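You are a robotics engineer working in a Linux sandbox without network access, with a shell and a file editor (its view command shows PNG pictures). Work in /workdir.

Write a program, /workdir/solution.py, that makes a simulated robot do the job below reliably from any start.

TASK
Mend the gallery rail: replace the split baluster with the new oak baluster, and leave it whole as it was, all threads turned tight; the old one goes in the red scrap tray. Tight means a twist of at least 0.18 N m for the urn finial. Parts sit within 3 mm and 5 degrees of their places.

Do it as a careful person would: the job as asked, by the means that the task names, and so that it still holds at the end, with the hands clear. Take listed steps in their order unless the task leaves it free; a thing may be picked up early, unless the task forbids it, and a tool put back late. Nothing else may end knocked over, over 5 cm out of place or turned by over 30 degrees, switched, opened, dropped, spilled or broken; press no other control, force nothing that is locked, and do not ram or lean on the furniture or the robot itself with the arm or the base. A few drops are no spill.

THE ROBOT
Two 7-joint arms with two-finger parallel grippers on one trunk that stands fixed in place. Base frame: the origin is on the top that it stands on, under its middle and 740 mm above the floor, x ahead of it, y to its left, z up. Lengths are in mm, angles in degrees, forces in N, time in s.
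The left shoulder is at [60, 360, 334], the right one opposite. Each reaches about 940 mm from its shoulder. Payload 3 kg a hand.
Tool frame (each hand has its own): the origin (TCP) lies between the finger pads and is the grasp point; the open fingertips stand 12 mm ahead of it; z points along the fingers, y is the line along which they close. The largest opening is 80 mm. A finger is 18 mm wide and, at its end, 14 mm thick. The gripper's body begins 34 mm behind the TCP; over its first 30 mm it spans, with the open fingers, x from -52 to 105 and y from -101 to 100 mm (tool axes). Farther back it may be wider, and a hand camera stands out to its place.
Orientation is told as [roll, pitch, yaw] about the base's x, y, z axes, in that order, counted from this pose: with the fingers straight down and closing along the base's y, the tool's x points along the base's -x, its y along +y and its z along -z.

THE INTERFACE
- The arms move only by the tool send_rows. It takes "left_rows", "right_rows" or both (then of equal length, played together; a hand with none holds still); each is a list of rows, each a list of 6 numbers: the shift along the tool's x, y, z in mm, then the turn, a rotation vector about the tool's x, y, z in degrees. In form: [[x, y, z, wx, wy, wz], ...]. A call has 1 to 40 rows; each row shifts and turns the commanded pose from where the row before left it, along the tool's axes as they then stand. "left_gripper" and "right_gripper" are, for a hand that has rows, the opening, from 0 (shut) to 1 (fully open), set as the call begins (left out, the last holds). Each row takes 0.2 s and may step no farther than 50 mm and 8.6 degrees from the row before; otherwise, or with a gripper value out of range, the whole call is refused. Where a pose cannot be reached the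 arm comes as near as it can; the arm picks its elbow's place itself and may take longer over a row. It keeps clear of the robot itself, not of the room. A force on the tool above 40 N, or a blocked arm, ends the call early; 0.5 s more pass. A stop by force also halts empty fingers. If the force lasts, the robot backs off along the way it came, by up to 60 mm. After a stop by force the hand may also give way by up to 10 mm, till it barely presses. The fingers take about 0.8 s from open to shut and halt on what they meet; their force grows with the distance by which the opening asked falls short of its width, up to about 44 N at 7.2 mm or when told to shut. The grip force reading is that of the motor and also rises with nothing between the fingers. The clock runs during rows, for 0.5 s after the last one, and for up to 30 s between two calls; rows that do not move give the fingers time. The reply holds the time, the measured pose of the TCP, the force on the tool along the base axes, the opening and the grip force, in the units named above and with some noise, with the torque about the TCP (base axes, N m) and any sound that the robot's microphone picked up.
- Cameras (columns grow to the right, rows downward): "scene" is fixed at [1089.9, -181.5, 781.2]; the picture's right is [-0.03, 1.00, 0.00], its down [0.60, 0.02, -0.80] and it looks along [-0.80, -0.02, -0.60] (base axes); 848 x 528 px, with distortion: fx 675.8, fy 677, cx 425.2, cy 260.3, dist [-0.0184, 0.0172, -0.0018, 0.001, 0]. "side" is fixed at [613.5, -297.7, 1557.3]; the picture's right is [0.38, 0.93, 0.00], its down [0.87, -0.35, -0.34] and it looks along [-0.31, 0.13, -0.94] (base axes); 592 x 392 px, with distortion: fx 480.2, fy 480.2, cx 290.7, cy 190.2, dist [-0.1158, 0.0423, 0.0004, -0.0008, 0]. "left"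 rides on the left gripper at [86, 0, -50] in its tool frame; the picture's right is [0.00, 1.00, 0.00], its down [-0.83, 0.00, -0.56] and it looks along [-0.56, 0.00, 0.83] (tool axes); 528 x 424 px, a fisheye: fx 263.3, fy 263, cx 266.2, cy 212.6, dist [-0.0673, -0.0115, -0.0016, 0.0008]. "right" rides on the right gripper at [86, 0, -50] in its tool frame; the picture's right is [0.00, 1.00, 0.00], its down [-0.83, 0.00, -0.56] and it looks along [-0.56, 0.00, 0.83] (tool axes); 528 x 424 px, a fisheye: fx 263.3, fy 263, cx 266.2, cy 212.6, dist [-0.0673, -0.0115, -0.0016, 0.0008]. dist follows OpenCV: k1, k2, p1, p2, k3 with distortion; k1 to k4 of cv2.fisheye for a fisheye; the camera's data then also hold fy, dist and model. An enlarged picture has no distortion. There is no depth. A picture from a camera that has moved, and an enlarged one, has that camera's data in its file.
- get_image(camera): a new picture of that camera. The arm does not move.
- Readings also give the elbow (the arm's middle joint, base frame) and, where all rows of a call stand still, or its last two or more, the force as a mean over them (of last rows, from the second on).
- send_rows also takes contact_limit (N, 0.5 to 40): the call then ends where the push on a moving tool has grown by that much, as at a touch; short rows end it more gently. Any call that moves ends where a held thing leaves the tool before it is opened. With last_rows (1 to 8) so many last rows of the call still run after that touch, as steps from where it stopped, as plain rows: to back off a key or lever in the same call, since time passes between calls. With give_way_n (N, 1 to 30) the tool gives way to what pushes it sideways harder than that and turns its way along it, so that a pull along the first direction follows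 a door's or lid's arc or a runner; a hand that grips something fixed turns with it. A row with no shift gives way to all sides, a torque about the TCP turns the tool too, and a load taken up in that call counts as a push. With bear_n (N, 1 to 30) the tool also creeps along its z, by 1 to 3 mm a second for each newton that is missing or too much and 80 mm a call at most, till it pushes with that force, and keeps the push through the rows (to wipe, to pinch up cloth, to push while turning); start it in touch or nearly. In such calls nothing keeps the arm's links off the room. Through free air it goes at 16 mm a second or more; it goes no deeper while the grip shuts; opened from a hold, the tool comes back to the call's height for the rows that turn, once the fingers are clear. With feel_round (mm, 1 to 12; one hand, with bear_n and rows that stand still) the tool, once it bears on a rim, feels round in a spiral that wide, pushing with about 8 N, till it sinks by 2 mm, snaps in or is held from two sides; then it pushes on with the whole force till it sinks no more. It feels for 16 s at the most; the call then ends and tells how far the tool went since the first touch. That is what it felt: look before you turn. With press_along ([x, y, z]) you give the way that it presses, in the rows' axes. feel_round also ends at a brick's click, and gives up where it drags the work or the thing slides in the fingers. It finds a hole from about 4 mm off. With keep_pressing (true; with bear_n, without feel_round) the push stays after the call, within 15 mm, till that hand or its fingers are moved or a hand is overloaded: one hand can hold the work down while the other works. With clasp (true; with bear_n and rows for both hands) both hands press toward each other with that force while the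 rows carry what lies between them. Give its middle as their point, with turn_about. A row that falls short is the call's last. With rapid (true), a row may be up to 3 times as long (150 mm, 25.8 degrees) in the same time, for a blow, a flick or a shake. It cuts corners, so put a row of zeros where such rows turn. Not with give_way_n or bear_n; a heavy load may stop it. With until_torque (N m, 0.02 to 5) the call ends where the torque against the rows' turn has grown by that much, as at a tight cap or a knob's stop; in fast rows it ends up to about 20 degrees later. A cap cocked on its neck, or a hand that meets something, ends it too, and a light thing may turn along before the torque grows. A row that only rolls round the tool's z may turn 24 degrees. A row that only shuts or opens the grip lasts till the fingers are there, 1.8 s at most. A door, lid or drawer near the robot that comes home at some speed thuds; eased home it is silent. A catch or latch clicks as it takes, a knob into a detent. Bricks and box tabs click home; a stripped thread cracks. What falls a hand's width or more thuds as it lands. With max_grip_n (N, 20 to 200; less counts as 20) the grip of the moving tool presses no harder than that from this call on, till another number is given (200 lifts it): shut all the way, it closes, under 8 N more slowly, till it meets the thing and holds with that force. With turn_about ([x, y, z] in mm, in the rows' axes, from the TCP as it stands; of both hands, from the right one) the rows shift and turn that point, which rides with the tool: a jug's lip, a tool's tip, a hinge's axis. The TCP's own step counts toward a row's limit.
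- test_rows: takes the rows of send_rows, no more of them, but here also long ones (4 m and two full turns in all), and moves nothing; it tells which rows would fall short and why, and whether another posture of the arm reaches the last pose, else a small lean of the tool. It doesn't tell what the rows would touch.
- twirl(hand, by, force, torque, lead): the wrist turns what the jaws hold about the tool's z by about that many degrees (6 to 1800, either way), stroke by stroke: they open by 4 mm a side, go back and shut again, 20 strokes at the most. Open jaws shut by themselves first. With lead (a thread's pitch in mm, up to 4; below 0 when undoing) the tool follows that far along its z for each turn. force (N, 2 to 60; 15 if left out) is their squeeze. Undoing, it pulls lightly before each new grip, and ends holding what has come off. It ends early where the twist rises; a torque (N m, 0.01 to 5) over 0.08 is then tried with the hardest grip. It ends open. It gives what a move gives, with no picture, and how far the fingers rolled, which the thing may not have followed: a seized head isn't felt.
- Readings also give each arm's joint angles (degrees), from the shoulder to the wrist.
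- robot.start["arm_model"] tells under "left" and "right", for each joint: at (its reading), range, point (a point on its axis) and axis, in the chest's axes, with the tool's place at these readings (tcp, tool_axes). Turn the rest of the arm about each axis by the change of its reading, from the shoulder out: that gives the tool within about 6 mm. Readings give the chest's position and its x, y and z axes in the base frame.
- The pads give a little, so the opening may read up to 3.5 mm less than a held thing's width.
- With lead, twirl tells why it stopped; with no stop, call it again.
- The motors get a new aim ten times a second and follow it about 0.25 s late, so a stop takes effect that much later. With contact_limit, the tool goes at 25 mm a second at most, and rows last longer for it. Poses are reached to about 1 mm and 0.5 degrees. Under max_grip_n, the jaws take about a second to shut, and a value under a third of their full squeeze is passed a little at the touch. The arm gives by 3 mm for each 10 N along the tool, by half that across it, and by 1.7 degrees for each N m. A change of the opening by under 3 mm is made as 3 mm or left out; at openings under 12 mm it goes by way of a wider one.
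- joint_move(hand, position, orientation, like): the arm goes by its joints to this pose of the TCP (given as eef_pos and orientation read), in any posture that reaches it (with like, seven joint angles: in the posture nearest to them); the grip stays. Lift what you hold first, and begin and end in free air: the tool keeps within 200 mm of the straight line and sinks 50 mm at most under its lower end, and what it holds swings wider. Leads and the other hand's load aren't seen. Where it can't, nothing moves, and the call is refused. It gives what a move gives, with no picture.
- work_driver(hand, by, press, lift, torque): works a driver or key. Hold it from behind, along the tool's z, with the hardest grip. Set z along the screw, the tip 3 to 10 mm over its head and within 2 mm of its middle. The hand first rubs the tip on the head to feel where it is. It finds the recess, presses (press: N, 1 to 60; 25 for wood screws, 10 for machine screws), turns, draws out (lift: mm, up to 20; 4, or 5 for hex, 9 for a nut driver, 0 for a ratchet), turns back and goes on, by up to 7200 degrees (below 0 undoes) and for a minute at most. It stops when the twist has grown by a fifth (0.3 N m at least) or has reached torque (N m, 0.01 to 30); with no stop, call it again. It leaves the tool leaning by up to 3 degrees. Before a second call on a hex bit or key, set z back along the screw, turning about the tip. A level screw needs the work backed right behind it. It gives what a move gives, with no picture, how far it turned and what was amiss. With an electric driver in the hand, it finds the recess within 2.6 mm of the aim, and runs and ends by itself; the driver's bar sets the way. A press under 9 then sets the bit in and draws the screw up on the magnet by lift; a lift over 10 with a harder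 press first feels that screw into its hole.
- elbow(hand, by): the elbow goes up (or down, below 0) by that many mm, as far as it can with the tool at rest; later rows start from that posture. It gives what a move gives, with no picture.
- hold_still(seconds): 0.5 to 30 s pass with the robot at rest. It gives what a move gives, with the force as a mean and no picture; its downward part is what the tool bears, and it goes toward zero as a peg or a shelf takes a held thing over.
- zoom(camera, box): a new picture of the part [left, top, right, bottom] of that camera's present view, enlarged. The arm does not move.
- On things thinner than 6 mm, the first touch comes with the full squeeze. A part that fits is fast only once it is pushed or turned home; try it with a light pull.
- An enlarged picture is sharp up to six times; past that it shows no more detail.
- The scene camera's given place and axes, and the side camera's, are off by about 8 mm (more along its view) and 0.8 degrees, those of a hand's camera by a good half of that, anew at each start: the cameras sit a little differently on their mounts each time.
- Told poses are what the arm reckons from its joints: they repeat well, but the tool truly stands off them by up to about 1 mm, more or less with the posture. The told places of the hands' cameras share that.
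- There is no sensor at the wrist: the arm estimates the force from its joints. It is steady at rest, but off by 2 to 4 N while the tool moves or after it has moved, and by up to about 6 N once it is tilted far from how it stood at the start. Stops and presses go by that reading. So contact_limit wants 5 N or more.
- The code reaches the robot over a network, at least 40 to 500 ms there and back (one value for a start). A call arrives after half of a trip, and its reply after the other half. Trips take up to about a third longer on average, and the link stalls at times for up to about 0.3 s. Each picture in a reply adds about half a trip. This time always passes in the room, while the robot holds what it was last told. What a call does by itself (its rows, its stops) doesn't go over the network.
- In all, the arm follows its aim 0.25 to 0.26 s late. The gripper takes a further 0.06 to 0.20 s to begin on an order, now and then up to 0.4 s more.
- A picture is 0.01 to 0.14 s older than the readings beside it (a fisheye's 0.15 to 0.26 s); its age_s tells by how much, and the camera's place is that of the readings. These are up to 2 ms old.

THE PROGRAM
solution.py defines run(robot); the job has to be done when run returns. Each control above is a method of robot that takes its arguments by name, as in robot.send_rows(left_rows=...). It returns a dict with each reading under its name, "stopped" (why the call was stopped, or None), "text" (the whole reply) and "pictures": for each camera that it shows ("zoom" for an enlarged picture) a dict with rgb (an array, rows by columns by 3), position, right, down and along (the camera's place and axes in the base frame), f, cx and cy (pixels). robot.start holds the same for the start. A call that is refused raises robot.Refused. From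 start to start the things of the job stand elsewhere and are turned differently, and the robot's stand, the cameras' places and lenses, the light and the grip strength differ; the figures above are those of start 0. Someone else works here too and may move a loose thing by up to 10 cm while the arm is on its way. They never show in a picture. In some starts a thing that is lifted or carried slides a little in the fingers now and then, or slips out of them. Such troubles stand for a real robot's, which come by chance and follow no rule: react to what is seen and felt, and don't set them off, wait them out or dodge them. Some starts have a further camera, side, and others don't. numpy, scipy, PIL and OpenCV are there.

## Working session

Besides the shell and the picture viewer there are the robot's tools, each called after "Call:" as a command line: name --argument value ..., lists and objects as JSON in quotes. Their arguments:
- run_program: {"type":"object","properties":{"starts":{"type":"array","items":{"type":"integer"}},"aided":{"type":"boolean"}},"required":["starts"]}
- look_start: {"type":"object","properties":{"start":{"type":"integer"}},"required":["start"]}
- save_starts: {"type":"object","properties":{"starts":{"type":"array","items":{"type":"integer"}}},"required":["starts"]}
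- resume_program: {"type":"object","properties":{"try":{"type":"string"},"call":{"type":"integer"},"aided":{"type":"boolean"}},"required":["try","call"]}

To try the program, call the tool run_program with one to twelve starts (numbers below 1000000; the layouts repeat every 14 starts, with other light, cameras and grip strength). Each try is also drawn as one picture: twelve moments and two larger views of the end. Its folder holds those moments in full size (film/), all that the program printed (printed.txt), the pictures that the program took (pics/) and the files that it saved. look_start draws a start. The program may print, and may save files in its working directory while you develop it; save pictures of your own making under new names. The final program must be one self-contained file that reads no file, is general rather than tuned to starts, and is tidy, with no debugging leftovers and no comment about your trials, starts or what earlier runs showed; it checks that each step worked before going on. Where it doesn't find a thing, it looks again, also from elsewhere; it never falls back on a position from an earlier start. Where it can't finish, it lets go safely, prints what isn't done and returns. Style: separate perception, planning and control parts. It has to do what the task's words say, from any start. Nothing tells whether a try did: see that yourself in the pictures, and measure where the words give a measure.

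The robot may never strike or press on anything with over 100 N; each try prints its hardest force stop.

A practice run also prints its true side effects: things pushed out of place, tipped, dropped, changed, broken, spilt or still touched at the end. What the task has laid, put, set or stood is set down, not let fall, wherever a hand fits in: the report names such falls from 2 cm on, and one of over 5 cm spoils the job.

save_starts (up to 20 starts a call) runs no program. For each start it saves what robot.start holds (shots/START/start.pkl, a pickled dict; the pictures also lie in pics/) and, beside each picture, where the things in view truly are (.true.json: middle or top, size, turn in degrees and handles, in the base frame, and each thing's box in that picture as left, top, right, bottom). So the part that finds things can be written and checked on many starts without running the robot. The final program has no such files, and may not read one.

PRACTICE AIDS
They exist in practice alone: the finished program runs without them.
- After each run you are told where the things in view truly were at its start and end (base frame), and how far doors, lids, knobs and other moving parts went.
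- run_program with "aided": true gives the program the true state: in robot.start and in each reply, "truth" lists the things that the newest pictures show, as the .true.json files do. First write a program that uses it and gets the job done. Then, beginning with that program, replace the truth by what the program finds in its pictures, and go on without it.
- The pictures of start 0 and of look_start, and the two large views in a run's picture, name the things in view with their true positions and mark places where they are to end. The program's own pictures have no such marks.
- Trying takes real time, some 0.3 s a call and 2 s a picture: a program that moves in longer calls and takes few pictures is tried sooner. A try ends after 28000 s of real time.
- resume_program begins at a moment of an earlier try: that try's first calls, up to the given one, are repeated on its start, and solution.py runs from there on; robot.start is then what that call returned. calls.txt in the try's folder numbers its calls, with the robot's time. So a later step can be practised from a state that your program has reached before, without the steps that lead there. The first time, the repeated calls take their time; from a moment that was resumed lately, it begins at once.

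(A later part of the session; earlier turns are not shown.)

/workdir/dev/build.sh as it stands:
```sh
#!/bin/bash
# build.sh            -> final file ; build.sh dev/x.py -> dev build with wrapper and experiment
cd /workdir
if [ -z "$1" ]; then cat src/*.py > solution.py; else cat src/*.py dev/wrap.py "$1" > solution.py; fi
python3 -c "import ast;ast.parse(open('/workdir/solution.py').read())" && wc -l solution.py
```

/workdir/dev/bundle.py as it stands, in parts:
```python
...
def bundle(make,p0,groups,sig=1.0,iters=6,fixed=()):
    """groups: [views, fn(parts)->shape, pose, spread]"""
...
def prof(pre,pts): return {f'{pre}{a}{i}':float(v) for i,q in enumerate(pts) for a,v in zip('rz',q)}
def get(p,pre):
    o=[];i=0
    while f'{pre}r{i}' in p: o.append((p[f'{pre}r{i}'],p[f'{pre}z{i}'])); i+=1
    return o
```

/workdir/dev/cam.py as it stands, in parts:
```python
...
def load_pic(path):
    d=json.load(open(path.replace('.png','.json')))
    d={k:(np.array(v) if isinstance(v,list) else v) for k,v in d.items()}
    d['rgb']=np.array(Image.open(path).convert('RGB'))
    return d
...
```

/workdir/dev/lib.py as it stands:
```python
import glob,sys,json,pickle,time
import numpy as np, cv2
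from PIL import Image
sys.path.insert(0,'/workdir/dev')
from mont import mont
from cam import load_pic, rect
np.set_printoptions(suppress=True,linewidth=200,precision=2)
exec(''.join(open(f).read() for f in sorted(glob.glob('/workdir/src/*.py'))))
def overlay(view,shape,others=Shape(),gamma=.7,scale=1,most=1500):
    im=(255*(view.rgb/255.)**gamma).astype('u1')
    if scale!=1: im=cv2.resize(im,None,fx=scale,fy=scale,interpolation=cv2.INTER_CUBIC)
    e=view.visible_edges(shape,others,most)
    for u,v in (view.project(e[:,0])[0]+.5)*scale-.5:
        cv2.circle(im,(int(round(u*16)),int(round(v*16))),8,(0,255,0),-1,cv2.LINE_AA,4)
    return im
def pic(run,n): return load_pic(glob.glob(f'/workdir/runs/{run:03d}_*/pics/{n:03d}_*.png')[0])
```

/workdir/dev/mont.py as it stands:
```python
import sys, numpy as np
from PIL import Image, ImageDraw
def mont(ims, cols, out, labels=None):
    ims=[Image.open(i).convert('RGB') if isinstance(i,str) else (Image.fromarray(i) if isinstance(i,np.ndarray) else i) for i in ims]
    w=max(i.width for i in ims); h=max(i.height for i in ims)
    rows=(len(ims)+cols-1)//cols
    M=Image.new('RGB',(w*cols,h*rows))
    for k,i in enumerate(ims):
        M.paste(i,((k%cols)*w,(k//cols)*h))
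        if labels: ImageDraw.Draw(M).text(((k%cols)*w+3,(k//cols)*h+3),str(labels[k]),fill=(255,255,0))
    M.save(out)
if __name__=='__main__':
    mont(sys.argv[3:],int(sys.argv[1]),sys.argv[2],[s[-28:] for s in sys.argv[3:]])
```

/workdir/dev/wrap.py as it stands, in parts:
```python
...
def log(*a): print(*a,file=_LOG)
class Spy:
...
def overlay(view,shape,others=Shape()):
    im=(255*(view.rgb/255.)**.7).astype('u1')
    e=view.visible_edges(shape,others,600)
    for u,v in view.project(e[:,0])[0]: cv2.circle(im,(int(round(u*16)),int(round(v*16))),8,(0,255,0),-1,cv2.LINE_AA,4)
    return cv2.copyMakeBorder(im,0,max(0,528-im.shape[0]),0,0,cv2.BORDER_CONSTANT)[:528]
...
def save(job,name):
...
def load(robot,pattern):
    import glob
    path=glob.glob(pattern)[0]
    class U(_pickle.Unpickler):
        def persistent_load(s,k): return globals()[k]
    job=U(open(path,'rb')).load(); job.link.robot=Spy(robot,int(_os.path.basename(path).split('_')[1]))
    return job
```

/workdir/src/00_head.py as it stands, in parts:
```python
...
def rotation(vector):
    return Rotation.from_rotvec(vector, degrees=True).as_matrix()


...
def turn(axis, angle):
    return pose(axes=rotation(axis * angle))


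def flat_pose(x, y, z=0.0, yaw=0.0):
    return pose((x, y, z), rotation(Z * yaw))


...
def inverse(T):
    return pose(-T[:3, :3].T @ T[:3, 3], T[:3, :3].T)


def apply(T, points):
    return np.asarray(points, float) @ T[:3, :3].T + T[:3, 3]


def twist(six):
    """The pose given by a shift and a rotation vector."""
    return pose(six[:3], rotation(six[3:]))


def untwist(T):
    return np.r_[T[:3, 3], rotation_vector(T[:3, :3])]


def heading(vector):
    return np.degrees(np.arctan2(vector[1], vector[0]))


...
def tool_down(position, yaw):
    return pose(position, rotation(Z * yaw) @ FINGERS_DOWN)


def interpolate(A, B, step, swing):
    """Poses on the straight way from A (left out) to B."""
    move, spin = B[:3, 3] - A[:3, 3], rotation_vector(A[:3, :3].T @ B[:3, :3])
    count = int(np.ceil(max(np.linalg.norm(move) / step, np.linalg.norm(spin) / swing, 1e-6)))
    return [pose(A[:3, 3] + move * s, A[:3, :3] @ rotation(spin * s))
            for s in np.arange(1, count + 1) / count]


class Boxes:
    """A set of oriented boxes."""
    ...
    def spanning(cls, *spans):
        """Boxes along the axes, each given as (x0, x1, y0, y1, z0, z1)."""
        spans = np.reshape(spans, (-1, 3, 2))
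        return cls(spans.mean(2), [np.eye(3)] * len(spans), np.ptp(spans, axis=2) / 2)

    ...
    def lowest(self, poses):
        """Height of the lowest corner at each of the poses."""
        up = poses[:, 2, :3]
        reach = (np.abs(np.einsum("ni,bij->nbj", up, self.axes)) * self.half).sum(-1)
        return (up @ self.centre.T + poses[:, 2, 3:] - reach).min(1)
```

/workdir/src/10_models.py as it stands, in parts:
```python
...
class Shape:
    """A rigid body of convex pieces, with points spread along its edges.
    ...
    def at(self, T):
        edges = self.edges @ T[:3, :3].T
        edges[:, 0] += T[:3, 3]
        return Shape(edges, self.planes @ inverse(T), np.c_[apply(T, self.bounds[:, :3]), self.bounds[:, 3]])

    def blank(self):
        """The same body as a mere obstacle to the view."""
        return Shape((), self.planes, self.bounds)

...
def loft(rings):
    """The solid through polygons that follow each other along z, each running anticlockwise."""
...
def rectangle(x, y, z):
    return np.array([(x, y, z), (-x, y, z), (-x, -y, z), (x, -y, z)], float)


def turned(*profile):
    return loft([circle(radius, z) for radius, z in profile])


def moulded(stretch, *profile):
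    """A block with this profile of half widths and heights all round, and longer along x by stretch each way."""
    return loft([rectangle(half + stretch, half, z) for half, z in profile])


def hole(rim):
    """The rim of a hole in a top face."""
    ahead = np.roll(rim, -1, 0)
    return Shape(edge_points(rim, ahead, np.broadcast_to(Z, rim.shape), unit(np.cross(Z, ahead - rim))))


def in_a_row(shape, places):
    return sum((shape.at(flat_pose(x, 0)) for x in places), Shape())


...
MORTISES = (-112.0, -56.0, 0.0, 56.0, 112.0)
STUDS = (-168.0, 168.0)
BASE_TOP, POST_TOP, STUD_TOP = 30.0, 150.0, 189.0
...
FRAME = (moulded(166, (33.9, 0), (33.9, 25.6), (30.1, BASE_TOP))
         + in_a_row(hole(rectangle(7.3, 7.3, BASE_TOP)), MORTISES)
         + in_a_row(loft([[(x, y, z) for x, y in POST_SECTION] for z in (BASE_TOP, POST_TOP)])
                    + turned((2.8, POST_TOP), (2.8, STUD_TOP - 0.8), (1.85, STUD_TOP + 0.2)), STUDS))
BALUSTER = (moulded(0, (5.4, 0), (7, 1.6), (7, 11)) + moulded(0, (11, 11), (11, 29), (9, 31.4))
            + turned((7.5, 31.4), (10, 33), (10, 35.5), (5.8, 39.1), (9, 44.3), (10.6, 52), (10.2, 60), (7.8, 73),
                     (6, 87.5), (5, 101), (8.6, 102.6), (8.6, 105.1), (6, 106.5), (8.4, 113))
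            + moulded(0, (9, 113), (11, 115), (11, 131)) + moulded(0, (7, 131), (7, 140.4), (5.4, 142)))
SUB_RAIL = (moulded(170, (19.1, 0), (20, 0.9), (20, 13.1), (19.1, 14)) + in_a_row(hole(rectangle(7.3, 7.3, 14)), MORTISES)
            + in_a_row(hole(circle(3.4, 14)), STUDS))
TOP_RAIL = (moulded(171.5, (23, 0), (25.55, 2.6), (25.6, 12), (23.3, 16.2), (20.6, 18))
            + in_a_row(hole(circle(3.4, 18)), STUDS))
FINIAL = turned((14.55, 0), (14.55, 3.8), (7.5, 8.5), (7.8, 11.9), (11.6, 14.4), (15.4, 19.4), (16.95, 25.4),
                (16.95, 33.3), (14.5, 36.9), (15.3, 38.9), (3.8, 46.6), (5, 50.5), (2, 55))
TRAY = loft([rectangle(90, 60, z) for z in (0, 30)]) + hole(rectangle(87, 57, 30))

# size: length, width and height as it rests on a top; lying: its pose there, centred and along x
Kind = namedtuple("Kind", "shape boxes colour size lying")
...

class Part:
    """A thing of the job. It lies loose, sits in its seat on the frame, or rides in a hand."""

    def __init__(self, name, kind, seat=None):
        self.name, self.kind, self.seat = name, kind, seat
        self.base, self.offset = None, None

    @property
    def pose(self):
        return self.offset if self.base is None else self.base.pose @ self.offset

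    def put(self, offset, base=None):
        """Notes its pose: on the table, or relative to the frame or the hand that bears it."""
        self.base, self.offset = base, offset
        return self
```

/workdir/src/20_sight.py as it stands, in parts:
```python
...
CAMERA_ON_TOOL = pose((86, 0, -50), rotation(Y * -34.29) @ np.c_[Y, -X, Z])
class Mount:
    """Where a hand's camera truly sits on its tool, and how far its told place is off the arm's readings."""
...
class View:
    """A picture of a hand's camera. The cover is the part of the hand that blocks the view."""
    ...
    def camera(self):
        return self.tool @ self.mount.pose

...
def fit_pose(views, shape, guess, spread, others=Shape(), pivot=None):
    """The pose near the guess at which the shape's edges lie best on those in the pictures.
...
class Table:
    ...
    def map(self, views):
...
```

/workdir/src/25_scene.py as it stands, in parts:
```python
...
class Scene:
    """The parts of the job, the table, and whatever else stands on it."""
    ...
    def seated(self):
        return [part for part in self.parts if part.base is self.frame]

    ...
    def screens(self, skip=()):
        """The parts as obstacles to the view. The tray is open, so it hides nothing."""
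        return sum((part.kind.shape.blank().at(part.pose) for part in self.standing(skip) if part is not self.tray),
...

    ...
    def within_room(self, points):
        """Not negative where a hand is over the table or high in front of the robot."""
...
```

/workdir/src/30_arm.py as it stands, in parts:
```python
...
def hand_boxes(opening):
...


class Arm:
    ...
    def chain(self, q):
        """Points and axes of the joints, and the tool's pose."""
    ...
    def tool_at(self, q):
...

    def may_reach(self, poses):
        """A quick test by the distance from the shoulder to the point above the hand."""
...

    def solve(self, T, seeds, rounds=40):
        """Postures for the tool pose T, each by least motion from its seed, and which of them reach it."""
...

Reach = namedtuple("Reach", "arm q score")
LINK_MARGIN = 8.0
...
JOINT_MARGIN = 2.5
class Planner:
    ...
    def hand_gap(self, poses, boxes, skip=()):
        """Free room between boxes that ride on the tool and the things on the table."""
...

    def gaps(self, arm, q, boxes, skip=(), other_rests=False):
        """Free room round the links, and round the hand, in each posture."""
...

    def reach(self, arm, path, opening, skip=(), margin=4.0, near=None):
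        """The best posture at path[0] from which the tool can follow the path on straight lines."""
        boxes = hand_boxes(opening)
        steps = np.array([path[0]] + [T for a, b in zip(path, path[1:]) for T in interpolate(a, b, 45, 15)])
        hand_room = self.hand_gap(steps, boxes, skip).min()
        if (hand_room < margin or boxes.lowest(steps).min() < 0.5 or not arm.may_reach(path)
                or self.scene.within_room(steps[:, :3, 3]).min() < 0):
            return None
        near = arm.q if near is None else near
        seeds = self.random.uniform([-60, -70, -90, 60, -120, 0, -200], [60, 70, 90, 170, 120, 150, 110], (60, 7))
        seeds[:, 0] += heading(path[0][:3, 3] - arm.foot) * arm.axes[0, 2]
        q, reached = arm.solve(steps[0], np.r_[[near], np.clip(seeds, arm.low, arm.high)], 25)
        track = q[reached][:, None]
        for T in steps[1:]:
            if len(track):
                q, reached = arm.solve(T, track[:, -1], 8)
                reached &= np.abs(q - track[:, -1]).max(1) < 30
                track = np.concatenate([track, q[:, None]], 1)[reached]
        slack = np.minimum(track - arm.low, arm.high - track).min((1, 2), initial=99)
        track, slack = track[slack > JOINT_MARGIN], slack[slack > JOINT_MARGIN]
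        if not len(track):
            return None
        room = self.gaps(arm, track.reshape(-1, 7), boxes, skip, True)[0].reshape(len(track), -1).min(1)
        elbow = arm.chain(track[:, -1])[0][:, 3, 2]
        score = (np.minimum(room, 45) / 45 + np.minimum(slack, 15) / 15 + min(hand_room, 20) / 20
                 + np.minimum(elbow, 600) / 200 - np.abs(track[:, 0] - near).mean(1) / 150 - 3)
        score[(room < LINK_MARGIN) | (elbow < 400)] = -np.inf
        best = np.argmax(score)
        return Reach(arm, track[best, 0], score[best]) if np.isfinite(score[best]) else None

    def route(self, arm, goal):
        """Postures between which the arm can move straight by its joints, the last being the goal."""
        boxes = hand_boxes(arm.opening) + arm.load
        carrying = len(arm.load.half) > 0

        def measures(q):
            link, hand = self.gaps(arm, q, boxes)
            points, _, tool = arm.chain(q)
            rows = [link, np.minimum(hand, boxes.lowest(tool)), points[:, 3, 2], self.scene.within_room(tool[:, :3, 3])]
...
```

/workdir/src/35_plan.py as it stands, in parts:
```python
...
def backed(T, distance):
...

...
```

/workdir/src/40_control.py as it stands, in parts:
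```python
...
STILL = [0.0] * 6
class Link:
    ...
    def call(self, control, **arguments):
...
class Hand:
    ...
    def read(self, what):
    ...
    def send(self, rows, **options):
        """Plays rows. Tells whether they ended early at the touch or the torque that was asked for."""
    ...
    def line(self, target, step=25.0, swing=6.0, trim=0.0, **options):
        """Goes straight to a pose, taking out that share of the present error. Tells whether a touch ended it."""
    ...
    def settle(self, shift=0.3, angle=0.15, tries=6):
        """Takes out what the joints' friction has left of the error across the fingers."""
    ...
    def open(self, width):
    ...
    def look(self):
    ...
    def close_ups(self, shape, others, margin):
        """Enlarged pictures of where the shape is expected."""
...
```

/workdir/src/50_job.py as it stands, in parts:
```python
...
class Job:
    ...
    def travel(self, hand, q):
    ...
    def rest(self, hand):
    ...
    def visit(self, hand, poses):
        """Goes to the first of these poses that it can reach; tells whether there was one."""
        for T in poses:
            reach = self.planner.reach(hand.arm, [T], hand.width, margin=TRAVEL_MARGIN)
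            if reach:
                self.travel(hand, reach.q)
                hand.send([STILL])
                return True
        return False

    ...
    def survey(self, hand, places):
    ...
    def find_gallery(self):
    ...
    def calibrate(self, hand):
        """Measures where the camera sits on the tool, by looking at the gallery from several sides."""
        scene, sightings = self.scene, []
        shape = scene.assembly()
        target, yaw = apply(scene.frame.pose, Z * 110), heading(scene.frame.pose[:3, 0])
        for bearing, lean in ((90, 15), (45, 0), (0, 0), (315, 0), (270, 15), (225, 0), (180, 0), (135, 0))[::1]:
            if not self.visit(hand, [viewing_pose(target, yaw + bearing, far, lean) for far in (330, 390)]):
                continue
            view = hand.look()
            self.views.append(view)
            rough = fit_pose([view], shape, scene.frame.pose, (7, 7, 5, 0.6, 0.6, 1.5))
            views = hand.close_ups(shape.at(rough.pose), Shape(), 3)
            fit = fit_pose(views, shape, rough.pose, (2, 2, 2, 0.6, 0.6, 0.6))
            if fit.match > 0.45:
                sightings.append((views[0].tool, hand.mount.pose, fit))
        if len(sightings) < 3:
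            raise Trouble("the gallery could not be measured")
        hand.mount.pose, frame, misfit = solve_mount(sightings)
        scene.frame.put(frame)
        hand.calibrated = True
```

View /workdir/dev/view/a.png

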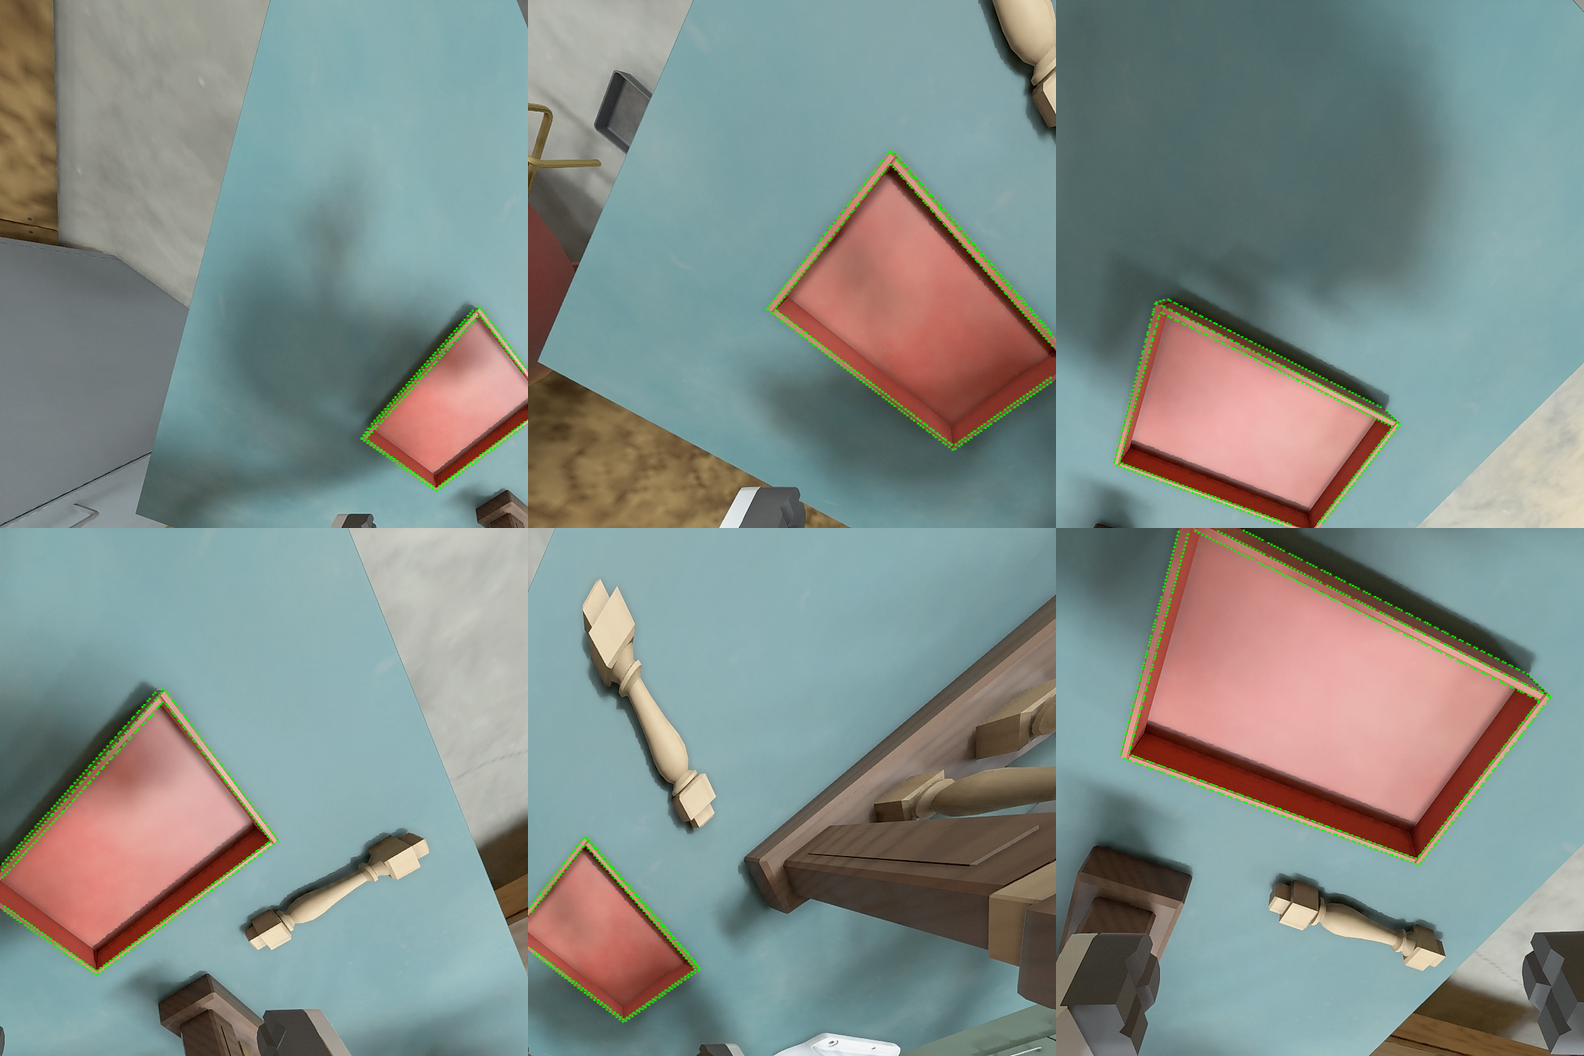

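```bash
cd /workdir; python3 - <<'E'
s=open('src/10_models.py').read()
s=s.replace('TRAY = loft([rectangle(90, 60, z) for z in (0, 30)]) + hole(rectangle(87, 57, 30))','TRAY = moulded(30, (59, 0), (59, 30)) + hole(rectangle(85.3, 55.3, 30))')
a=s.index('# size: length'); b=s.index('class Part:')
s=s[:a]+'''# A way to rest on a top: the length, width and height that the part then has, and its pose, centred and along x.
Resting = namedtuple("Resting", "size pose")
Kind = namedtuple("Kind", "name shape boxes colour restings")


def either_way(size, T):
    return [Resting(size, T), Resting(size, turn(Z, 180) @ T)]


FRAME_KIND = Kind("frame", FRAME,
                  Boxes.spanning((-200, 200, -34, 34, 0, BASE_TOP),
                                 *[(x - 20, x + 20, -20, 20, BASE_TOP, POST_TOP) for x in STUDS],
                                 *[(x - 3, x + 3, -3, 3, POST_TOP, STUD_TOP) for x in STUDS]),
                  "wood", [])
BALUSTER_KIND = Kind("baluster", BALUSTER, Boxes.spanning((-11, 11, -11, 11, 11, 131), (-7, 7, -7, 7, 0, 142)),
                     "wood", either_way((138, 18, 14), pose((-71, 0, 11), rotation(Y * 90))))
SUB_RAIL_KIND = Kind("sub rail", SUB_RAIL, Boxes.spanning((-190, 190, -20, 20, 0, 14)),
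                     "wood", [Resting((380, 40, 10), pose())])
TOP_RAIL_KIND = Kind("top rail", TOP_RAIL, Boxes.spanning((-197, 197, -25.5, 25.5, 0, 18)),
                     "wood", [Resting((394, 51, 12), pose())])
FINIAL_KIND = Kind("finial", FINIAL, Boxes.spanning((-17, 17, -17, 17, 0, 55)),
                   "wood", [Resting((32, 32, 28), pose())])
TRAY_KIND = Kind("tray", TRAY,
                 Boxes.spanning((-89, 89, -59, -55, 0, 30), (-89, 89, 55, 59, 0, 30),
                                (-89, -85, -59, 59, 0, 30), (85, 89, -59, 59, 0, 30)),
                 "red", [Resting((178, 118, 20), pose())])


'''+s[b:]
open('src/10_models.py','w').write(s)

s=open('src/30_arm.py').read()
a=s.index('    def reach(self'); b=s.index('    def route(self')
s=s[:a]+'''    def reach(self, arm, path, opening, skip=(), margin=4.0, near=None, load=Boxes(), loaded_from=0):
        """The best postures along a path that the tool follows on straight lines, or None.

        The load is in the hand from that pose of the path on.
        """
        boxes = hand_boxes(opening)
        legs = [[path[0]]] + [interpolate(a, b, 45, 15) for a, b in zip(path, path[1:])]
        steps, marks = np.concatenate(legs), np.cumsum([len(leg) for leg in legs]) - 1
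        hand_room = self.hand_gap(steps, boxes, skip).min()
        if (hand_room < margin or boxes.lowest(steps).min() < 0.5 or not arm.may_reach(path)
                or self.scene.within_room(steps[:, :3, 3]).min() < 0):
            return None
        near = arm.q if near is None else near
        track = self.tracks(arm, steps, near)
        if not len(track):
            return None
        slack = np.minimum(track - arm.low, arm.high - track).min((1, 2))
        room = self.least_room(arm, track, boxes, skip)
        if len(load.half):
            room = np.minimum(room, self.least_room(arm, track[:, marks[loaded_from]:], load, skip))
        elbow = arm.chain(track[:, -1])[0][:, 3, 2]
        score = (np.minimum(room, 45) / 45 + np.minimum(slack, 15) / 15 + min(hand_room, 20) / 20
                 + np.minimum(elbow, 600) / 200 - np.abs(track[:, 0] - near).mean(1) / 150 - 6)
        score[(room < LINK_MARGIN) | (elbow < 400)] = -np.inf
        best = np.argmax(score)
        return Reach(track[best, marks], score[best]) if np.isfinite(score[best]) else None

    def tracks(self, arm, steps, near):
        """Runs of postures that follow the steps by least motion, each from another start."""
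        seeds = self.random.uniform([-60, -70, -90, 60, -120, 0, -200], [60, 70, 90, 170, 120, 150, 110], (60, 7))
        seeds[:, 0] += heading(steps[0][:3, 3] - arm.foot) * arm.axes[0, 2]
        q, reached = arm.solve(steps[0], np.r_[[near], np.clip(seeds, arm.low, arm.high)], 25)
        track = q[reached][:, None]
        for T in steps[1:]:
            if len(track):
                q, reached = arm.solve(T, track[:, -1], 8)
                reached &= np.abs(q - track[:, -1]).max(1) < 30
                track = np.concatenate([track, q[:, None]], 1)[reached]
        return track[np.minimum(track - arm.low, arm.high - track).min((1, 2), initial=99) > JOINT_MARGIN]

    def least_room(self, arm, tracks, boxes, skip):
        return self.gaps(arm, tracks.reshape(-1, 7), boxes, skip, True)[0].reshape(len(tracks), -1).min(1)

    def roll_range(self, arm, q, opening, skip):
        """How far the tool can roll from a posture, backwards and forwards."""
        rolls = np.arange(-150, 151, 3.0)
        sense = np.sign(arm.chain(q)[1][0, 6] @ arm.tool_at(q)[0, :3, 2])
        postures = q + np.outer(rolls * sense, np.eye(7)[6])
        link, hand = self.gaps(arm, postures, hand_boxes(opening), skip, True)
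        free = (link > LINK_MARGIN) & (hand > 4) & (postures[:, 6] > arm.low[6] + 6) & (postures[:, 6] < arm.high[6] - 6)
        return (min(rolls[~free & (rolls <= 0)].max(initial=-153) + 3, 0),
                max(rolls[~free & (rolls >= 0)].min(initial=153) - 3, 0))

'''+s[b:]
s=s.replace('Reach = namedtuple("Reach", "arm q score")','Reach = namedtuple("Reach", "postures score")')
open('src/30_arm.py','w').write(s)
s=open('src/50_job.py').read()
s=s.replace('reach.q)','reach.postures[0])')
open('src/50_job.py','w').write(s)
E
cat > dev/x3.py <<'E'
def run(robot):
    job=Job(Spy(robot)); L,R=job.hands['left'],job.hands['right']
    job.rest(R)
    job.survey(L,[(400,250),(300,-50),(100,-150),(-50,150)])
    job.find_gallery()
    job.rest(R)
    job.calibrate(L)
    scene=job.scene; scene.table.map(job.views); scene.clutter=Boxes()
    f=max(scene.finials,key=lambda p:p.pose[0,3])
    T=f.pose@tool_down((0,0,29.5),90)
    r=job.planner.reach(L.arm,[backed(T,70),T],56,skip=[f]); log(r, job.planner.roll_range(L.arm,r.postures[1],56,[f]))
    job.travel(L,r.postures[0]); L.open(60); L.line(backed(T,70)); L.send([STILL])
    others=scene.screens([f])
    fit=fit_pose(L.close_ups(FINIAL.at(f.pose),others,4),FINIAL,f.pose,(2,2,1,.2,.2,.01),others)
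    T=tool_down(apply(fit.pose,Z*29.5),heading(T[:3,1])-90)
    L.line(T,contact_limit=8); L.settle(); L.look()
    L.send([STILL]); save(job,'atfinial')
    for by in (-50,-50,-100,-200):
        r=job.link.call('twirl',hand='left',by=by,lead=-1.0,force=30,torque=0.6); log(r['left_joint angles'])
    L.look()
E
sed -i 's/for bearing, lean in ((90, 15), (45, 0), (0, 0), (315, 0), (270, 15), (225, 0), (180, 0), (135, 0))\[::1\]:/for bearing, lean in ((90, 15), (45, 0), (315, 0), (270, 15), (225, 0), (135, 0)):/' src/50_job.py
dev/build.sh dev/x3.py
```

```text
1297 solution.py
```

Call:
run_program --starts '[9]' --aided true

```text
start 9: the program ran to its end; ended at 130 s after 80 calls; force stops 0; side effects: none; picture: runs/012_start9/film.png
truly, at the start (base frame, mm): gallery base rail middle [121.0, -100.0, 95.0], turned 45.0 degrees; oak baluster middle [42.0, -179.0, 90.0], turned 45.0 degrees; oak baluster middle [81.0, -139.0, 90.0], turned 45.0 degrees; oak baluster middle [121.0, -100.0, 90.0], turned 45.0 degrees; oak baluster middle [383.0, -63.0, 11.0], turned 42.0 degrees; oak baluster middle [200.0, -21.0, 90.0], turned 45.0 degrees; mortised sub rail middle [121.0, -100.0, 157.0], turned 45.0 degrees; molded top rail middle [121.0, -100.0, 173.0], turned 45.0 degrees; urn finial middle [2.0, -219.0, 209.0], turned 45.0 degrees; urn finial middle [240.0, 19.0, 209.0], turned 45.0 degrees; split baluster middle [161.0, -60.0, 90.0], turned 45.0 degrees; red scrap tray top [417.0, 106.0, 4.0], turned 45.0 degrees; red scrap tray middle [417.0, 106.0, 15.0], turned 45.0 degrees
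truly, at the end (base frame, mm): gallery base rail middle [122.0, -101.0, 95.0], turned 45.0 degrees; oak baluster middle [42.0, -179.0, 90.0], turned 45.0 degrees; oak baluster middle [82.0, -140.0, 90.0], turned 45.0 degrees; oak baluster middle [122.0, -101.0, 90.0], turned 45.0 degrees; oak baluster middle [383.0, -63.0, 11.0], turned 42.0 degrees; oak baluster middle [201.0, -22.0, 90.0], turned 45.0 degrees; mortised sub rail middle [122.0, -101.0, 157.0], turned 45.0 degrees; molded top rail middle [122.0, -101.0, 173.0], turned 45.0 degrees; urn finial middle [2.0, -219.0, 209.0], turned 45.0 degrees; urn finial middle [241.0, 18.0, 211.0], turned 86.0 degrees; split baluster middle [161.0, -61.0, 90.0], turned 45.0 degrees; red scrap tray top [417.0, 106.0, 4.0], turned 45.0 degrees; red scrap tray middle [417.0, 106.0, 15.0], turned 45.0 degrees
```

```bash
cd /workdir; grep -E "MOUNT" runs/012_start9/log.txt | cut -c1-200;  sed -n '/Reach/,$p' runs/012_start9/log.txt | cut -c1-420
```

```text
   MOUNT [-4.59  1.75 -0.34  0.28  0.1   0.24] frame [ 121.01 -100.32    0.08   -0.02    0.01   44.97] misfit [0.68 0.6  0.49 0.79 0.6  0.41]
Reach(postures=array([[ 116.39,  -39.7 ,  -52.23,  150.02,  -34.91,   61.88, -135.25],
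       [ 120.14,  -31.44,  -61.42,  154.58,  -37.75,   48.42, -135.14]]), score=np.float64(-0.2816008733678377)) (np.float64(-150.0), np.float64(66.0))
#62 55s joint_move l  t=79.5 p=[240.5,18.8,281.7] o=[0.1,0.0,134.7] F=[-1.5,0.5,-0.4] M=[-0.17,-0.27,-0.13] w=80.0/0.1 q=[114,-38,-51,150,-33,61,-137] dq=2
#63 56s send_rows l rows=1:[0.0, 0.0, 0.0, 0.0, 0.0, 0.0] gripper=0.75 t=80.5 p=[240.5,18.8,281.7] o=[0.1,0.0,134.8] F=[-1.6,0.3,-0.4] M=[-0.16,-0.28,-0.14] w=60.0/0.0
#64 56s send_rows l rows=1:[0.0, 0.0, 0.0, 0.0, 0.0, 0.0] t=81.3 p=[240.5,18.8,281.7] o=[0.1,0.0,134.8] F=[-1.7,0.5,-0.5] M=[-0.18,-0.29,-0.13] w=60.0/0.0
#65 56s send_rows l rows=1:[0.0, 0.0, 0.0, 0.0, 0.0, 0.0] t=82.0 p=[240.5,18.8,281.7] o=[0.1,0.0,134.8] F=[-1.6,0.3,-0.3] M=[-0.16,-0.29,-0.13] w=60.0/0.2
#66 57s zoom l box=[223, 159, 326, 262]
     TRUTH redscrap[417,106,15]/45/0
   fit29 run d=[-0.03 -2.88  4.08  0.21 -0.01  0.  ] at=[241.89  16.43 186.11] yaw=44.97 m=0.76 n=342 sd=[0.05 0.08 0.15 0.09 0.08 0.01]
#67 58s send_rows l rows=3:[3.0, 0.0, 65.9, 0.0, -0.0, 0.0] contact_limit=8 t=85.5 p=[242.8,16.9,215.5] o=[0.1,-0.1,134.7] F=[-1.3,0.8,1.4] M=[-0.18,-0.22,0.01] w=60.0/0.0
#68 58s send_rows l rows=1:[-0.1, 0.5, -0.1, 0.1, 0.1, -0.1] t=86.2 p=[241.7,16.6,215.6] o=[0.1,0.0,135.2] F=[-0.6,1.0,-0.4] M=[-0.13,-0.1,0.01] w=60.0/0.1
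#69 58s send_rows l rows=1:[0.2, -0.0, -0.0, 0.1, -0.0, 0.1] t=87.0 p=[241.8,16.6,215.6] o=[0.1,0.0,135.3] F=[-0.4,1.1,-0.4] M=[-0.15,-0.09,0.0] w=60.0/0.0
#70 59s send_rows l rows=1:[0.2, 0.0, -0.0, 0.1, -0.0, 0.2] t=87.8 p=[241.8,15.6,215.5] o=[-0.3,0.3,134.7] F=[0.2,0.1,-1.1] M=[-0.08,0.02,-0.01] w=60.0/0.0
#71 59s send_rows l rows=1:[-0.2, -0.4, -0.1, -0.2, -0.2, -0.1] t=88.5 p=[242.2,16.9,215.5] o=[0.1,0.0,134.8] F=[0.1,-1.3,-0.7] M=[-0.02,-0.01,-0.06] w=60.0/0.0
#72 59s send_rows l rows=1:[0.1, 0.3, -0.1, 0.1, 0.0, -0.1] t=89.3 p=[242.1,15.7,215.3] o=[0.1,0.0,134.8] F=[-0.9,0.2,-0.7] M=[-0.25,-0.06,-0.06] w=60.0/0.1
#73 59s send_rows l rows=1:[-0.3, -0.2, -0.2, 0.1, 0.0, -0.1] t=90.1 p=[242.0,16.8,216.0] o=[0.1,0.0,135.3] F=[-0.9,-1.4,-0.6] M=[-0.04,-0.03,-0.03] w=60.0/0.1
#74 60s get_image l 
#75 60s send_rows l rows=1:[0.0, 0.0, 0.0, 0.0, 0.0, 0.0] t=91.0 p=[242.1,16.5,216.0] o=[0.1,0.0,135.2] F=[-1.1,-1.2,-0.5] M=[-0.05,-0.04,-0.01] w=60.0/0.1
=== SAVED 75 atfinial
#76 65s twirl l by=-50 lead=-1.0 force=30 torque=0.6 t=97.0 p=[242.5,18.4,216.0] o=[-0.1,-0.1,-174.8] F=[-1.3,0.2,-1.7] M=[-0.06,-0.01,-0.03] w=51.8/0.0
     >> fingers rolled: -50.0 | strokes: 1
[97.5, -20.9, -37.7, 155.7, -18.6, 42.8, -99.3]
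#77 69s twirl l by=-50 lead=-1.0 force=30 torque=0.6 t=103.1 p=[241.9,19.0,216.6] o=[-0.1,0.1,-124.7] F=[-2.3,0.1,-1.4] M=[-0.12,-0.14,0.01] w=51.8/0.0
     >> fingers rolled: -50.0 | strokes: 1
[78.7, -18.0, -17.8, 156.3, -8.3, 41.3, -56.7]
#78 75s twirl l by=-100 lead=-1.0 force=30 torque=0.6 t=110.5 p=[239.0,18.2,217.8] o=[0.0,0.0,-24.9] F=[-1.8,1.0,-1.6] M=[-0.16,-0.13,0.07] w=51.8/0.1
     >> fingers rolled: -100.0 | strokes: 2
[51.9, -17.8, 11.1, 156.5, 5.2, 41.2, 33.6]
#79 88s twirl l by=-200 lead=-1.0 force=30 torque=0.6 t=130.3 p=[240.6,17.4,218.6] o=[0.1,0.0,-4.7] F=[-2.7,1.5,-2.5] M=[-0.09,-0.25,-0.06] w=51.8/0.1
     >> fingers rolled: -200.0 | strokes: 2
[43.6, -18.3, 19.7, 156.0, 9.0, 41.8, 50.9]
#80 89s get_image l 
     TRUTH galleryb[122,-101,95]/45/0 oakbalus[82,-140,90]/45/0 oakbalus[122,-101,90]/45/0 oakbalus[201,-22,90]/45/0 mortised[122,-101,157]/45/0 moldedto[122,-101,173]/45/0 urnfinia[241,18,211]/86/0 splitbal[161,-61,90]/45/0
```

```bash
cd /workdir; python3 -c "
import json,glob
d=json.load(open(glob.glob('shots/9/pics/*scene.true.json')[0]))
d=d if isinstance(d,list) else d.get('things',d)
for t in d: print(t)
" | cut -c1-260; cd dev; python3 -c "
from mont import mont
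import glob
mont(['../runs/012_start9/fit029.jpg']+sorted(glob.glob('../runs/012_start9/pics/*left.png'))[-2:],3,'view/a.png')"
```

```text
{'name': 'gallery base rail', 'centre': [121.0, -100.0, 95.0], 'size': [400.0, 68.0, 189.0], 'yaw': 45.0, 'tilt': 0, 'foot_top_z': [0.0, 189.0], 'box': [363, 236, 467, 340]}
{'name': 'oak baluster', 'centre': [42.0, -179.0, 90.0], 'size': [22.0, 22.0, 142.0], 'yaw': 45.0, 'tilt': 0, 'foot_top_z': [19.0, 161.0]}
{'name': 'oak baluster', 'centre': [81.0, -139.0, 90.0], 'size': [22.0, 22.0, 142.0], 'yaw': 45.0, 'tilt': 0, 'foot_top_z': [19.0, 161.0], 'box': [364, 275, 378, 319]}
{'name': 'oak baluster', 'centre': [121.0, -100.0, 90.0], 'size': [22.0, 22.0, 142.0], 'yaw': 45.0, 'tilt': 0, 'foot_top_z': [19.0, 161.0], 'box': [385, 265, 398, 309]}
{'name': 'oak baluster', 'centre': [383.0, -63.0, 11.0], 'size': [22.0, 22.0, 142.0], 'yaw': 42.0, 'tilt': 90, 'foot_top_z': [0.0, 22.0], 'box': [485, 291, 530, 329]}
{'name': 'oak baluster', 'centre': [200.0, -21.0, 90.0], 'size': [22.0, 22.0, 142.0], 'yaw': 45.0, 'tilt': 0, 'foot_top_z': [19.0, 161.0], 'box': [423, 247, 437, 290]}
{'name': 'mortised sub rail', 'centre': [121.0, -100.0, 157.0], 'size': [380.0, 40.0, 14.0], 'yaw': 45.0, 'tilt': 0, 'foot_top_z': [150.0, 164.0], 'box': [356, 232, 462, 284]}
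{'name': 'molded top rail', 'centre': [121.0, -100.0, 173.0], 'size': [394.0, 51.0, 18.0], 'yaw': 45.0, 'tilt': 0, 'foot_top_z': [164.0, 182.0], 'box': [357, 219, 467, 279]}
{'name': 'urn finial', 'centre': [2.0, -219.0, 209.0], 'size': [34.0, 34.0, 55.0], 'yaw': 45.0, 'tilt': 0, 'foot_top_z': [182.0, 237.0]}
{'name': 'urn finial', 'centre': [240.0, 19.0, 209.0], 'size': [34.0, 34.0, 55.0], 'yaw': 45.0, 'tilt': 0, 'foot_top_z': [182.0, 237.0], 'box': [442, 202, 458, 227]}
{'name': 'split baluster', 'centre': [161.0, -60.0, 90.0], 'size': [22.0, 22.0, 142.0], 'yaw': 45.0, 'tilt': 0, 'foot_top_z': [19.0, 161.0], 'box': [404, 256, 418, 299]}
{'name': 'red scrap tray', 'top': [417.0, 106.0, 4.0], 'size': [110.0, 170.0], 'yaw': 45.0}
{'name': 'red scrap tray', 'centre': [417.0, 106.0, 15.0], 'size': [120.0, 180.0, 30.0], 'yaw': 45.0, 'tilt': 0, 'foot_top_z': [0.0, 30.0], 'box': [480, 237, 566, 297]}
```

View /workdir/dev/view/a.png

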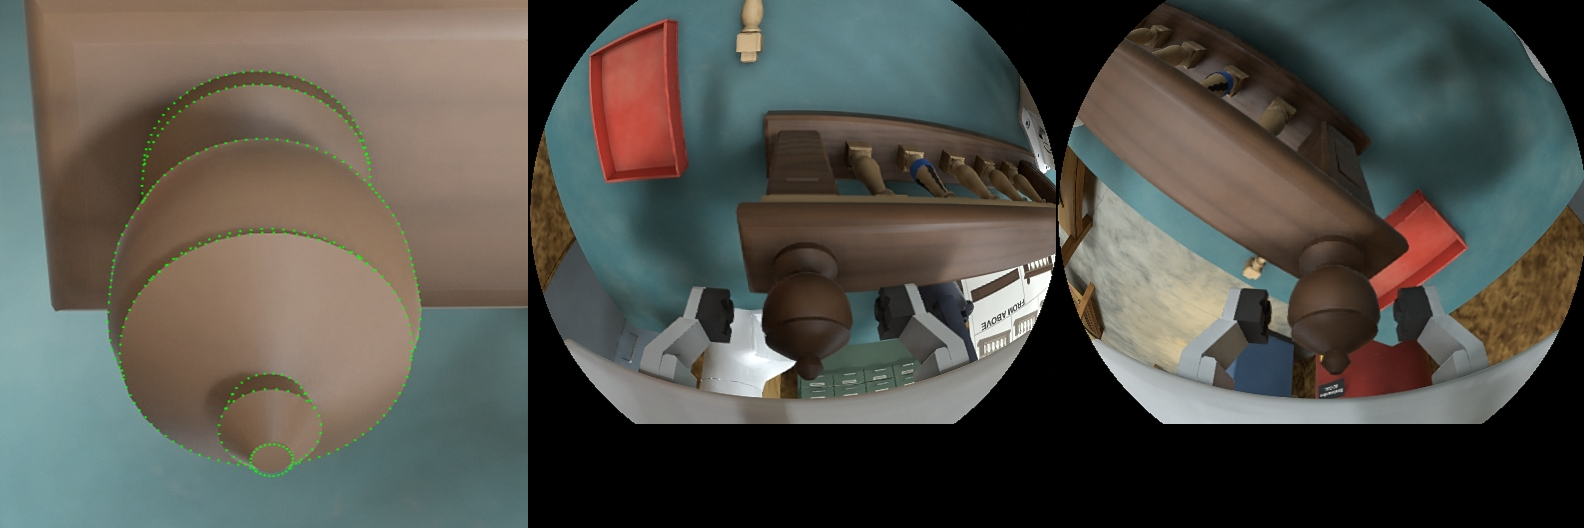

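```bash
cd /workdir/dev; ls ../runs/012_start9/pics | grep png | tail -4; cat > t13.py <<'E'
from bundle import *
m=Mount(np.array([-0.4,0.68,-0.21])); m.pose=CAMERA_ON_TOOL@twist([-4.59,1.75,-0.34,0.28,0.1,0.24])
G=flat_pose(121.01,-100.32,0,44.97); sc=Scene(); sc.frame.put(G); F=sc.finials[1]
rest=sum((p.kind.shape.at(p.offset) for p in sc.seated() if p.kind is not FINIAL_KIND),FRAME)
files=sorted(glob.glob('../runs/012_start9/pics/*.png'))
for f in files[-3:-1]:
    v=View(load_pic(f),m)
    for nm,sh,T,sp in (('rest',rest,G,(3,3,3,.3,.3,.3)),('top',TOP_RAIL,sc.top_rail.pose,(3,3,3,.1,.1,.1)),('fin',FINIAL,F.pose,(4,4,4,.1,.1,.01))):
        ft=fit_pose([v],sh,T,sp,FINIAL.blank().at(F.pose) if nm!='fin' else Shape(),pivot=F.pose); print(f[-12:],nm,untwist(inverse(F.pose)@ft.pose@inverse(T)@F.pose),round(ft.match,2),np.sqrt(np.diag(np.linalg.inv(ft.information+np.eye(6))))[:3])
for n in (217,218,219,224,225,230,231,236,237,241,242):
    v=View(pic(11,n),m)
    for F in sc.finials:
        ft=fit_pose([v],FINIAL,F.pose,(6,6,6,.1,.1,.01),sc.screens([F]))
        if ft.count>60:
            c=v.camera[:3,3]; a=np.linalg.norm(apply(F.pose,Z*27)-c); b=np.linalg.norm(apply(ft.pose,Z*27)-c); print(n,round(a),round(b-a,1),round(b/a,3),round(ft.match,2))
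E
python3 t13.py
```

```text
072_zoom.png
078_zoom.png
087_left.png
098_left.png
078_zoom.png rest [ 0.4  -0.5  -0.18  0.1  -0.27 -0.03] 0.85 [0.14 0.52 0.78]
078_zoom.png top [ 0.44 -0.49 -0.17  0.02 -0.07  0.02] 0.84 [0.15 0.51 0.78]
078_zoom.png fin [ 0.03 -2.87  4.14  0.13  0.    0.  ] 0.76 [0.05 0.08 0.15]
087_left.png rest [ 0.19 -1.01  0.08 -0.08  0.04  0.01] 0.73 [0.19 0.25 0.36]
087_left.png top [ 0.66 -0.29 -0.81 -0.01  0.08 -0.01] 0.86 [0.19 0.36 0.54]
087_left.png fin [ 0.06 -2.88  1.98 -0.07 -0.02  0.  ] 0.73 [0.1  0.15 0.14]
217 236 -3.1 0.987 0.77
217 228 -4.9 0.979 0.8
219 236 -3.2 0.987 0.77
219 228 -4.7 0.979 0.8
224 310 -8.1 0.974 0.79
225 316 -7.4 0.977 0.85
230 443 -12.1 0.973 0.81
231 446 -9.8 0.978 0.79
236 156 -4.5 0.971 0.84
237 266 -7.2 0.973 0.31
241 234 -7.3 0.969 0.77
242 351 -7.0 0.98 0.79
```

```bash
cd /workdir/dev; cat > t14.py <<'E'
from bundle import *
mL,mR=Mount(),Mount(); mL.pose=CAMERA_ON_TOOL@twist([-4.47,1.6,-0.2,0.26,0.08,0.29]); mR.pose=CAMERA_ON_TOOL@twist([-2.04,-3.8,0.2,-0.3,-0.4,-0.11])
G=flat_pose(120.8,-99.6,0,44.9)
pts=[(14.55, 0), (14.55, 3.8), (7.5, 8.5), (7.8, 11.9), (11.6, 14.4), (15.4, 19.4), (16.95, 25.4),(16.95, 33.3), (14.5, 36.9), (15.3, 38.9), (3.8, 46.6), (5, 50.5), (2, 55)]
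p0=dict(f1=-168,f2=168,fy1=0,fy2=0,ty=0,tx=0,po=20,pc=17)
p0.update(prof('f',np.array(pts)*1.02))
p0.update(prof('m',[(23, 0), (25.55, 2.6), (25.6, 12), (23.3, 16.2), (20.6, 18)]))
def make(p):
    a,c=p['po'],p['pc']; sec=[(a,-c),(a,c),(c,a),(-c,a),(-a,c),(-a,-c),(-c,-a),(c,-a)]
    frame=(moulded(166, (33.9, 0), (33.9, 25.6), (30.1, BASE_TOP))+ in_a_row(loft([[(x, y, z) for x, y in sec] for z in (BASE_TOP, POST_TOP)]), STUDS))
    top=moulded(171.5,*get(p,'m')); fin=turned(*get(p,'f'))
    return frame+in_a_row(BALUSTER.at(flat_pose(0,0,19)),MORTISES)+SUB_RAIL.at(flat_pose(0,0,150))+top.at(flat_pose(p['tx'],p['ty'],164))+fin.at(flat_pose(p['f1'],p['fy1'],182))+fin.at(flat_pose(p['f2'],p['fy2'],182))
sp=[1.5,1.5,1.5,.3,.3,.3]; I=lambda s:s
gs=[[[View(pic(10,n+k),m) for k in (1,2)],I,G,sp] for m,ns in ((mL,(36,41,52,63,71,77,82,88)),(mR,(102,113,128))) for n in ns]
gs+=[[[View(pic(11,n),mL) for n in ns],I,G,sp] for ns in ((217,218,219),(236,237),(224,225))]
gs+=[[[View(pic(11,n),mR) for n in ns],I,G,sp] for ns in ((160,161),)]
gs+=[[[View(pic(12,78),mL)],I,G,[.5,.5,.5,.1,.1,.1]]]
p=bundle(make,p0,gs,sig=.7,iters=8,fixed=['mz0','mz4','fz0'])
for g in gs: print(untwist(inverse(G)@g[2]))
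print([(round(a,2),round(b,2)) for a,b in np.array(get(p,'f')).tolist()])
s=make(p)
mont([overlay(g[0][0],s.at(g[2]),most=900) for g in (gs[11],gs[12],gs[-1])],3,'view/a.png')
E
time python3 t14.py
```

```text
match [0.73 0.67 0.57 0.63 0.72 0.63 0.59 0.64 0.73 0.57 0.67 0.74 0.66 0.73 0.64 0.66]
f1=-167.75(0.02) f2=167.79(0.02) fy1=-0.06(0.02) fy2=-0.14(0.02) ty=-0.07(0.02) tx=0.01(0.02) po=19.93(0.01) pc=16.90(0.02) fr0=14.84(0.02) fr1=14.93(0.02) fz1=4.00(0.03) fr2=7.77(0.08) fz2=8.86(0.08) fr3=8.35(0.30) fz3=11.93(0.28) fr4=11.86(0.29) fz4=15.06(0.31) fr5=15.85(0.05) fz5=19.98(0.11) fr6=17.45(0.02) fz6=26.89(0.20) fr7=17.35(0.02) fz7=34.08(0.09) fr8=14.49(0.05) fz8=37.78(0.05) fr9=15.78(0.01) fz9=40.05(0.02) fr10=4.06(0.03) fz10=48.27(0.04) fr11=5.16(0.02) fz11=52.01(0.03) fr12=1.94(0.02) fz12=56.05(0.03) mr0=22.78(0.04) mr1=25.47(0.02) mz1=2.64(0.03) mr2=25.82(0.02) mz2=12.14(0.06) mr3=22.81(0.10) mz3=16.80(0.12) mr4=21.45(0.01)
[-0.25  0.43 -0.3   0.14 -0.01  0.  ]
[-0.01  0.06 -0.11  0.   -0.04  0.05]
[ 0.53  0.61 -0.71  0.07 -0.17  0.03]
[-0.01  0.05 -0.19 -0.08 -0.05  0.01]
[-0.24 -0.29 -0.15 -0.24 -0.02  0.05]
[-0.05 -0.18 -0.31 -0.11  0.07  0.01]
[-0.03  0.28 -0.04  0.01  0.01  0.08]
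[-0.26  0.09 -0.25 -0.05  0.03 -0.  ]
[ 1.37  0.9   0.03  0.29  0.05 -0.11]
[ 0.29 -0.3  -0.22  0.11  0.1  -0.1 ]
[ 0.98 -2.56  0.08 -0.32  0.04 -0.19]
[-0.24  0.41 -0.68  0.09  0.01  0.01]
[ 0.11  0.29 -0.49 -0.05 -0.01 -0.04]
[-0.32  0.22 -0.65  0.1  -0.01  0.03]
[ 1.25  0.16 -0.63  0.11  0.14 -0.18]
[-0.04 -0.02 -0.24  0.1  -0.02  0.04]
[(14.84, 0.0), (14.93, 4.0), (7.77, 8.86), (8.35, 11.93), (11.86, 15.06), (15.85, 19.98), (17.45, 26.89), (17.35, 34.08), (14.49, 37.78), (15.78, 40.05), (4.06, 48.27), (5.16, 52.01), (1.94, 56.05)]
real	0m31.386s
user	0m50.753s
sys	0m1.163s
```

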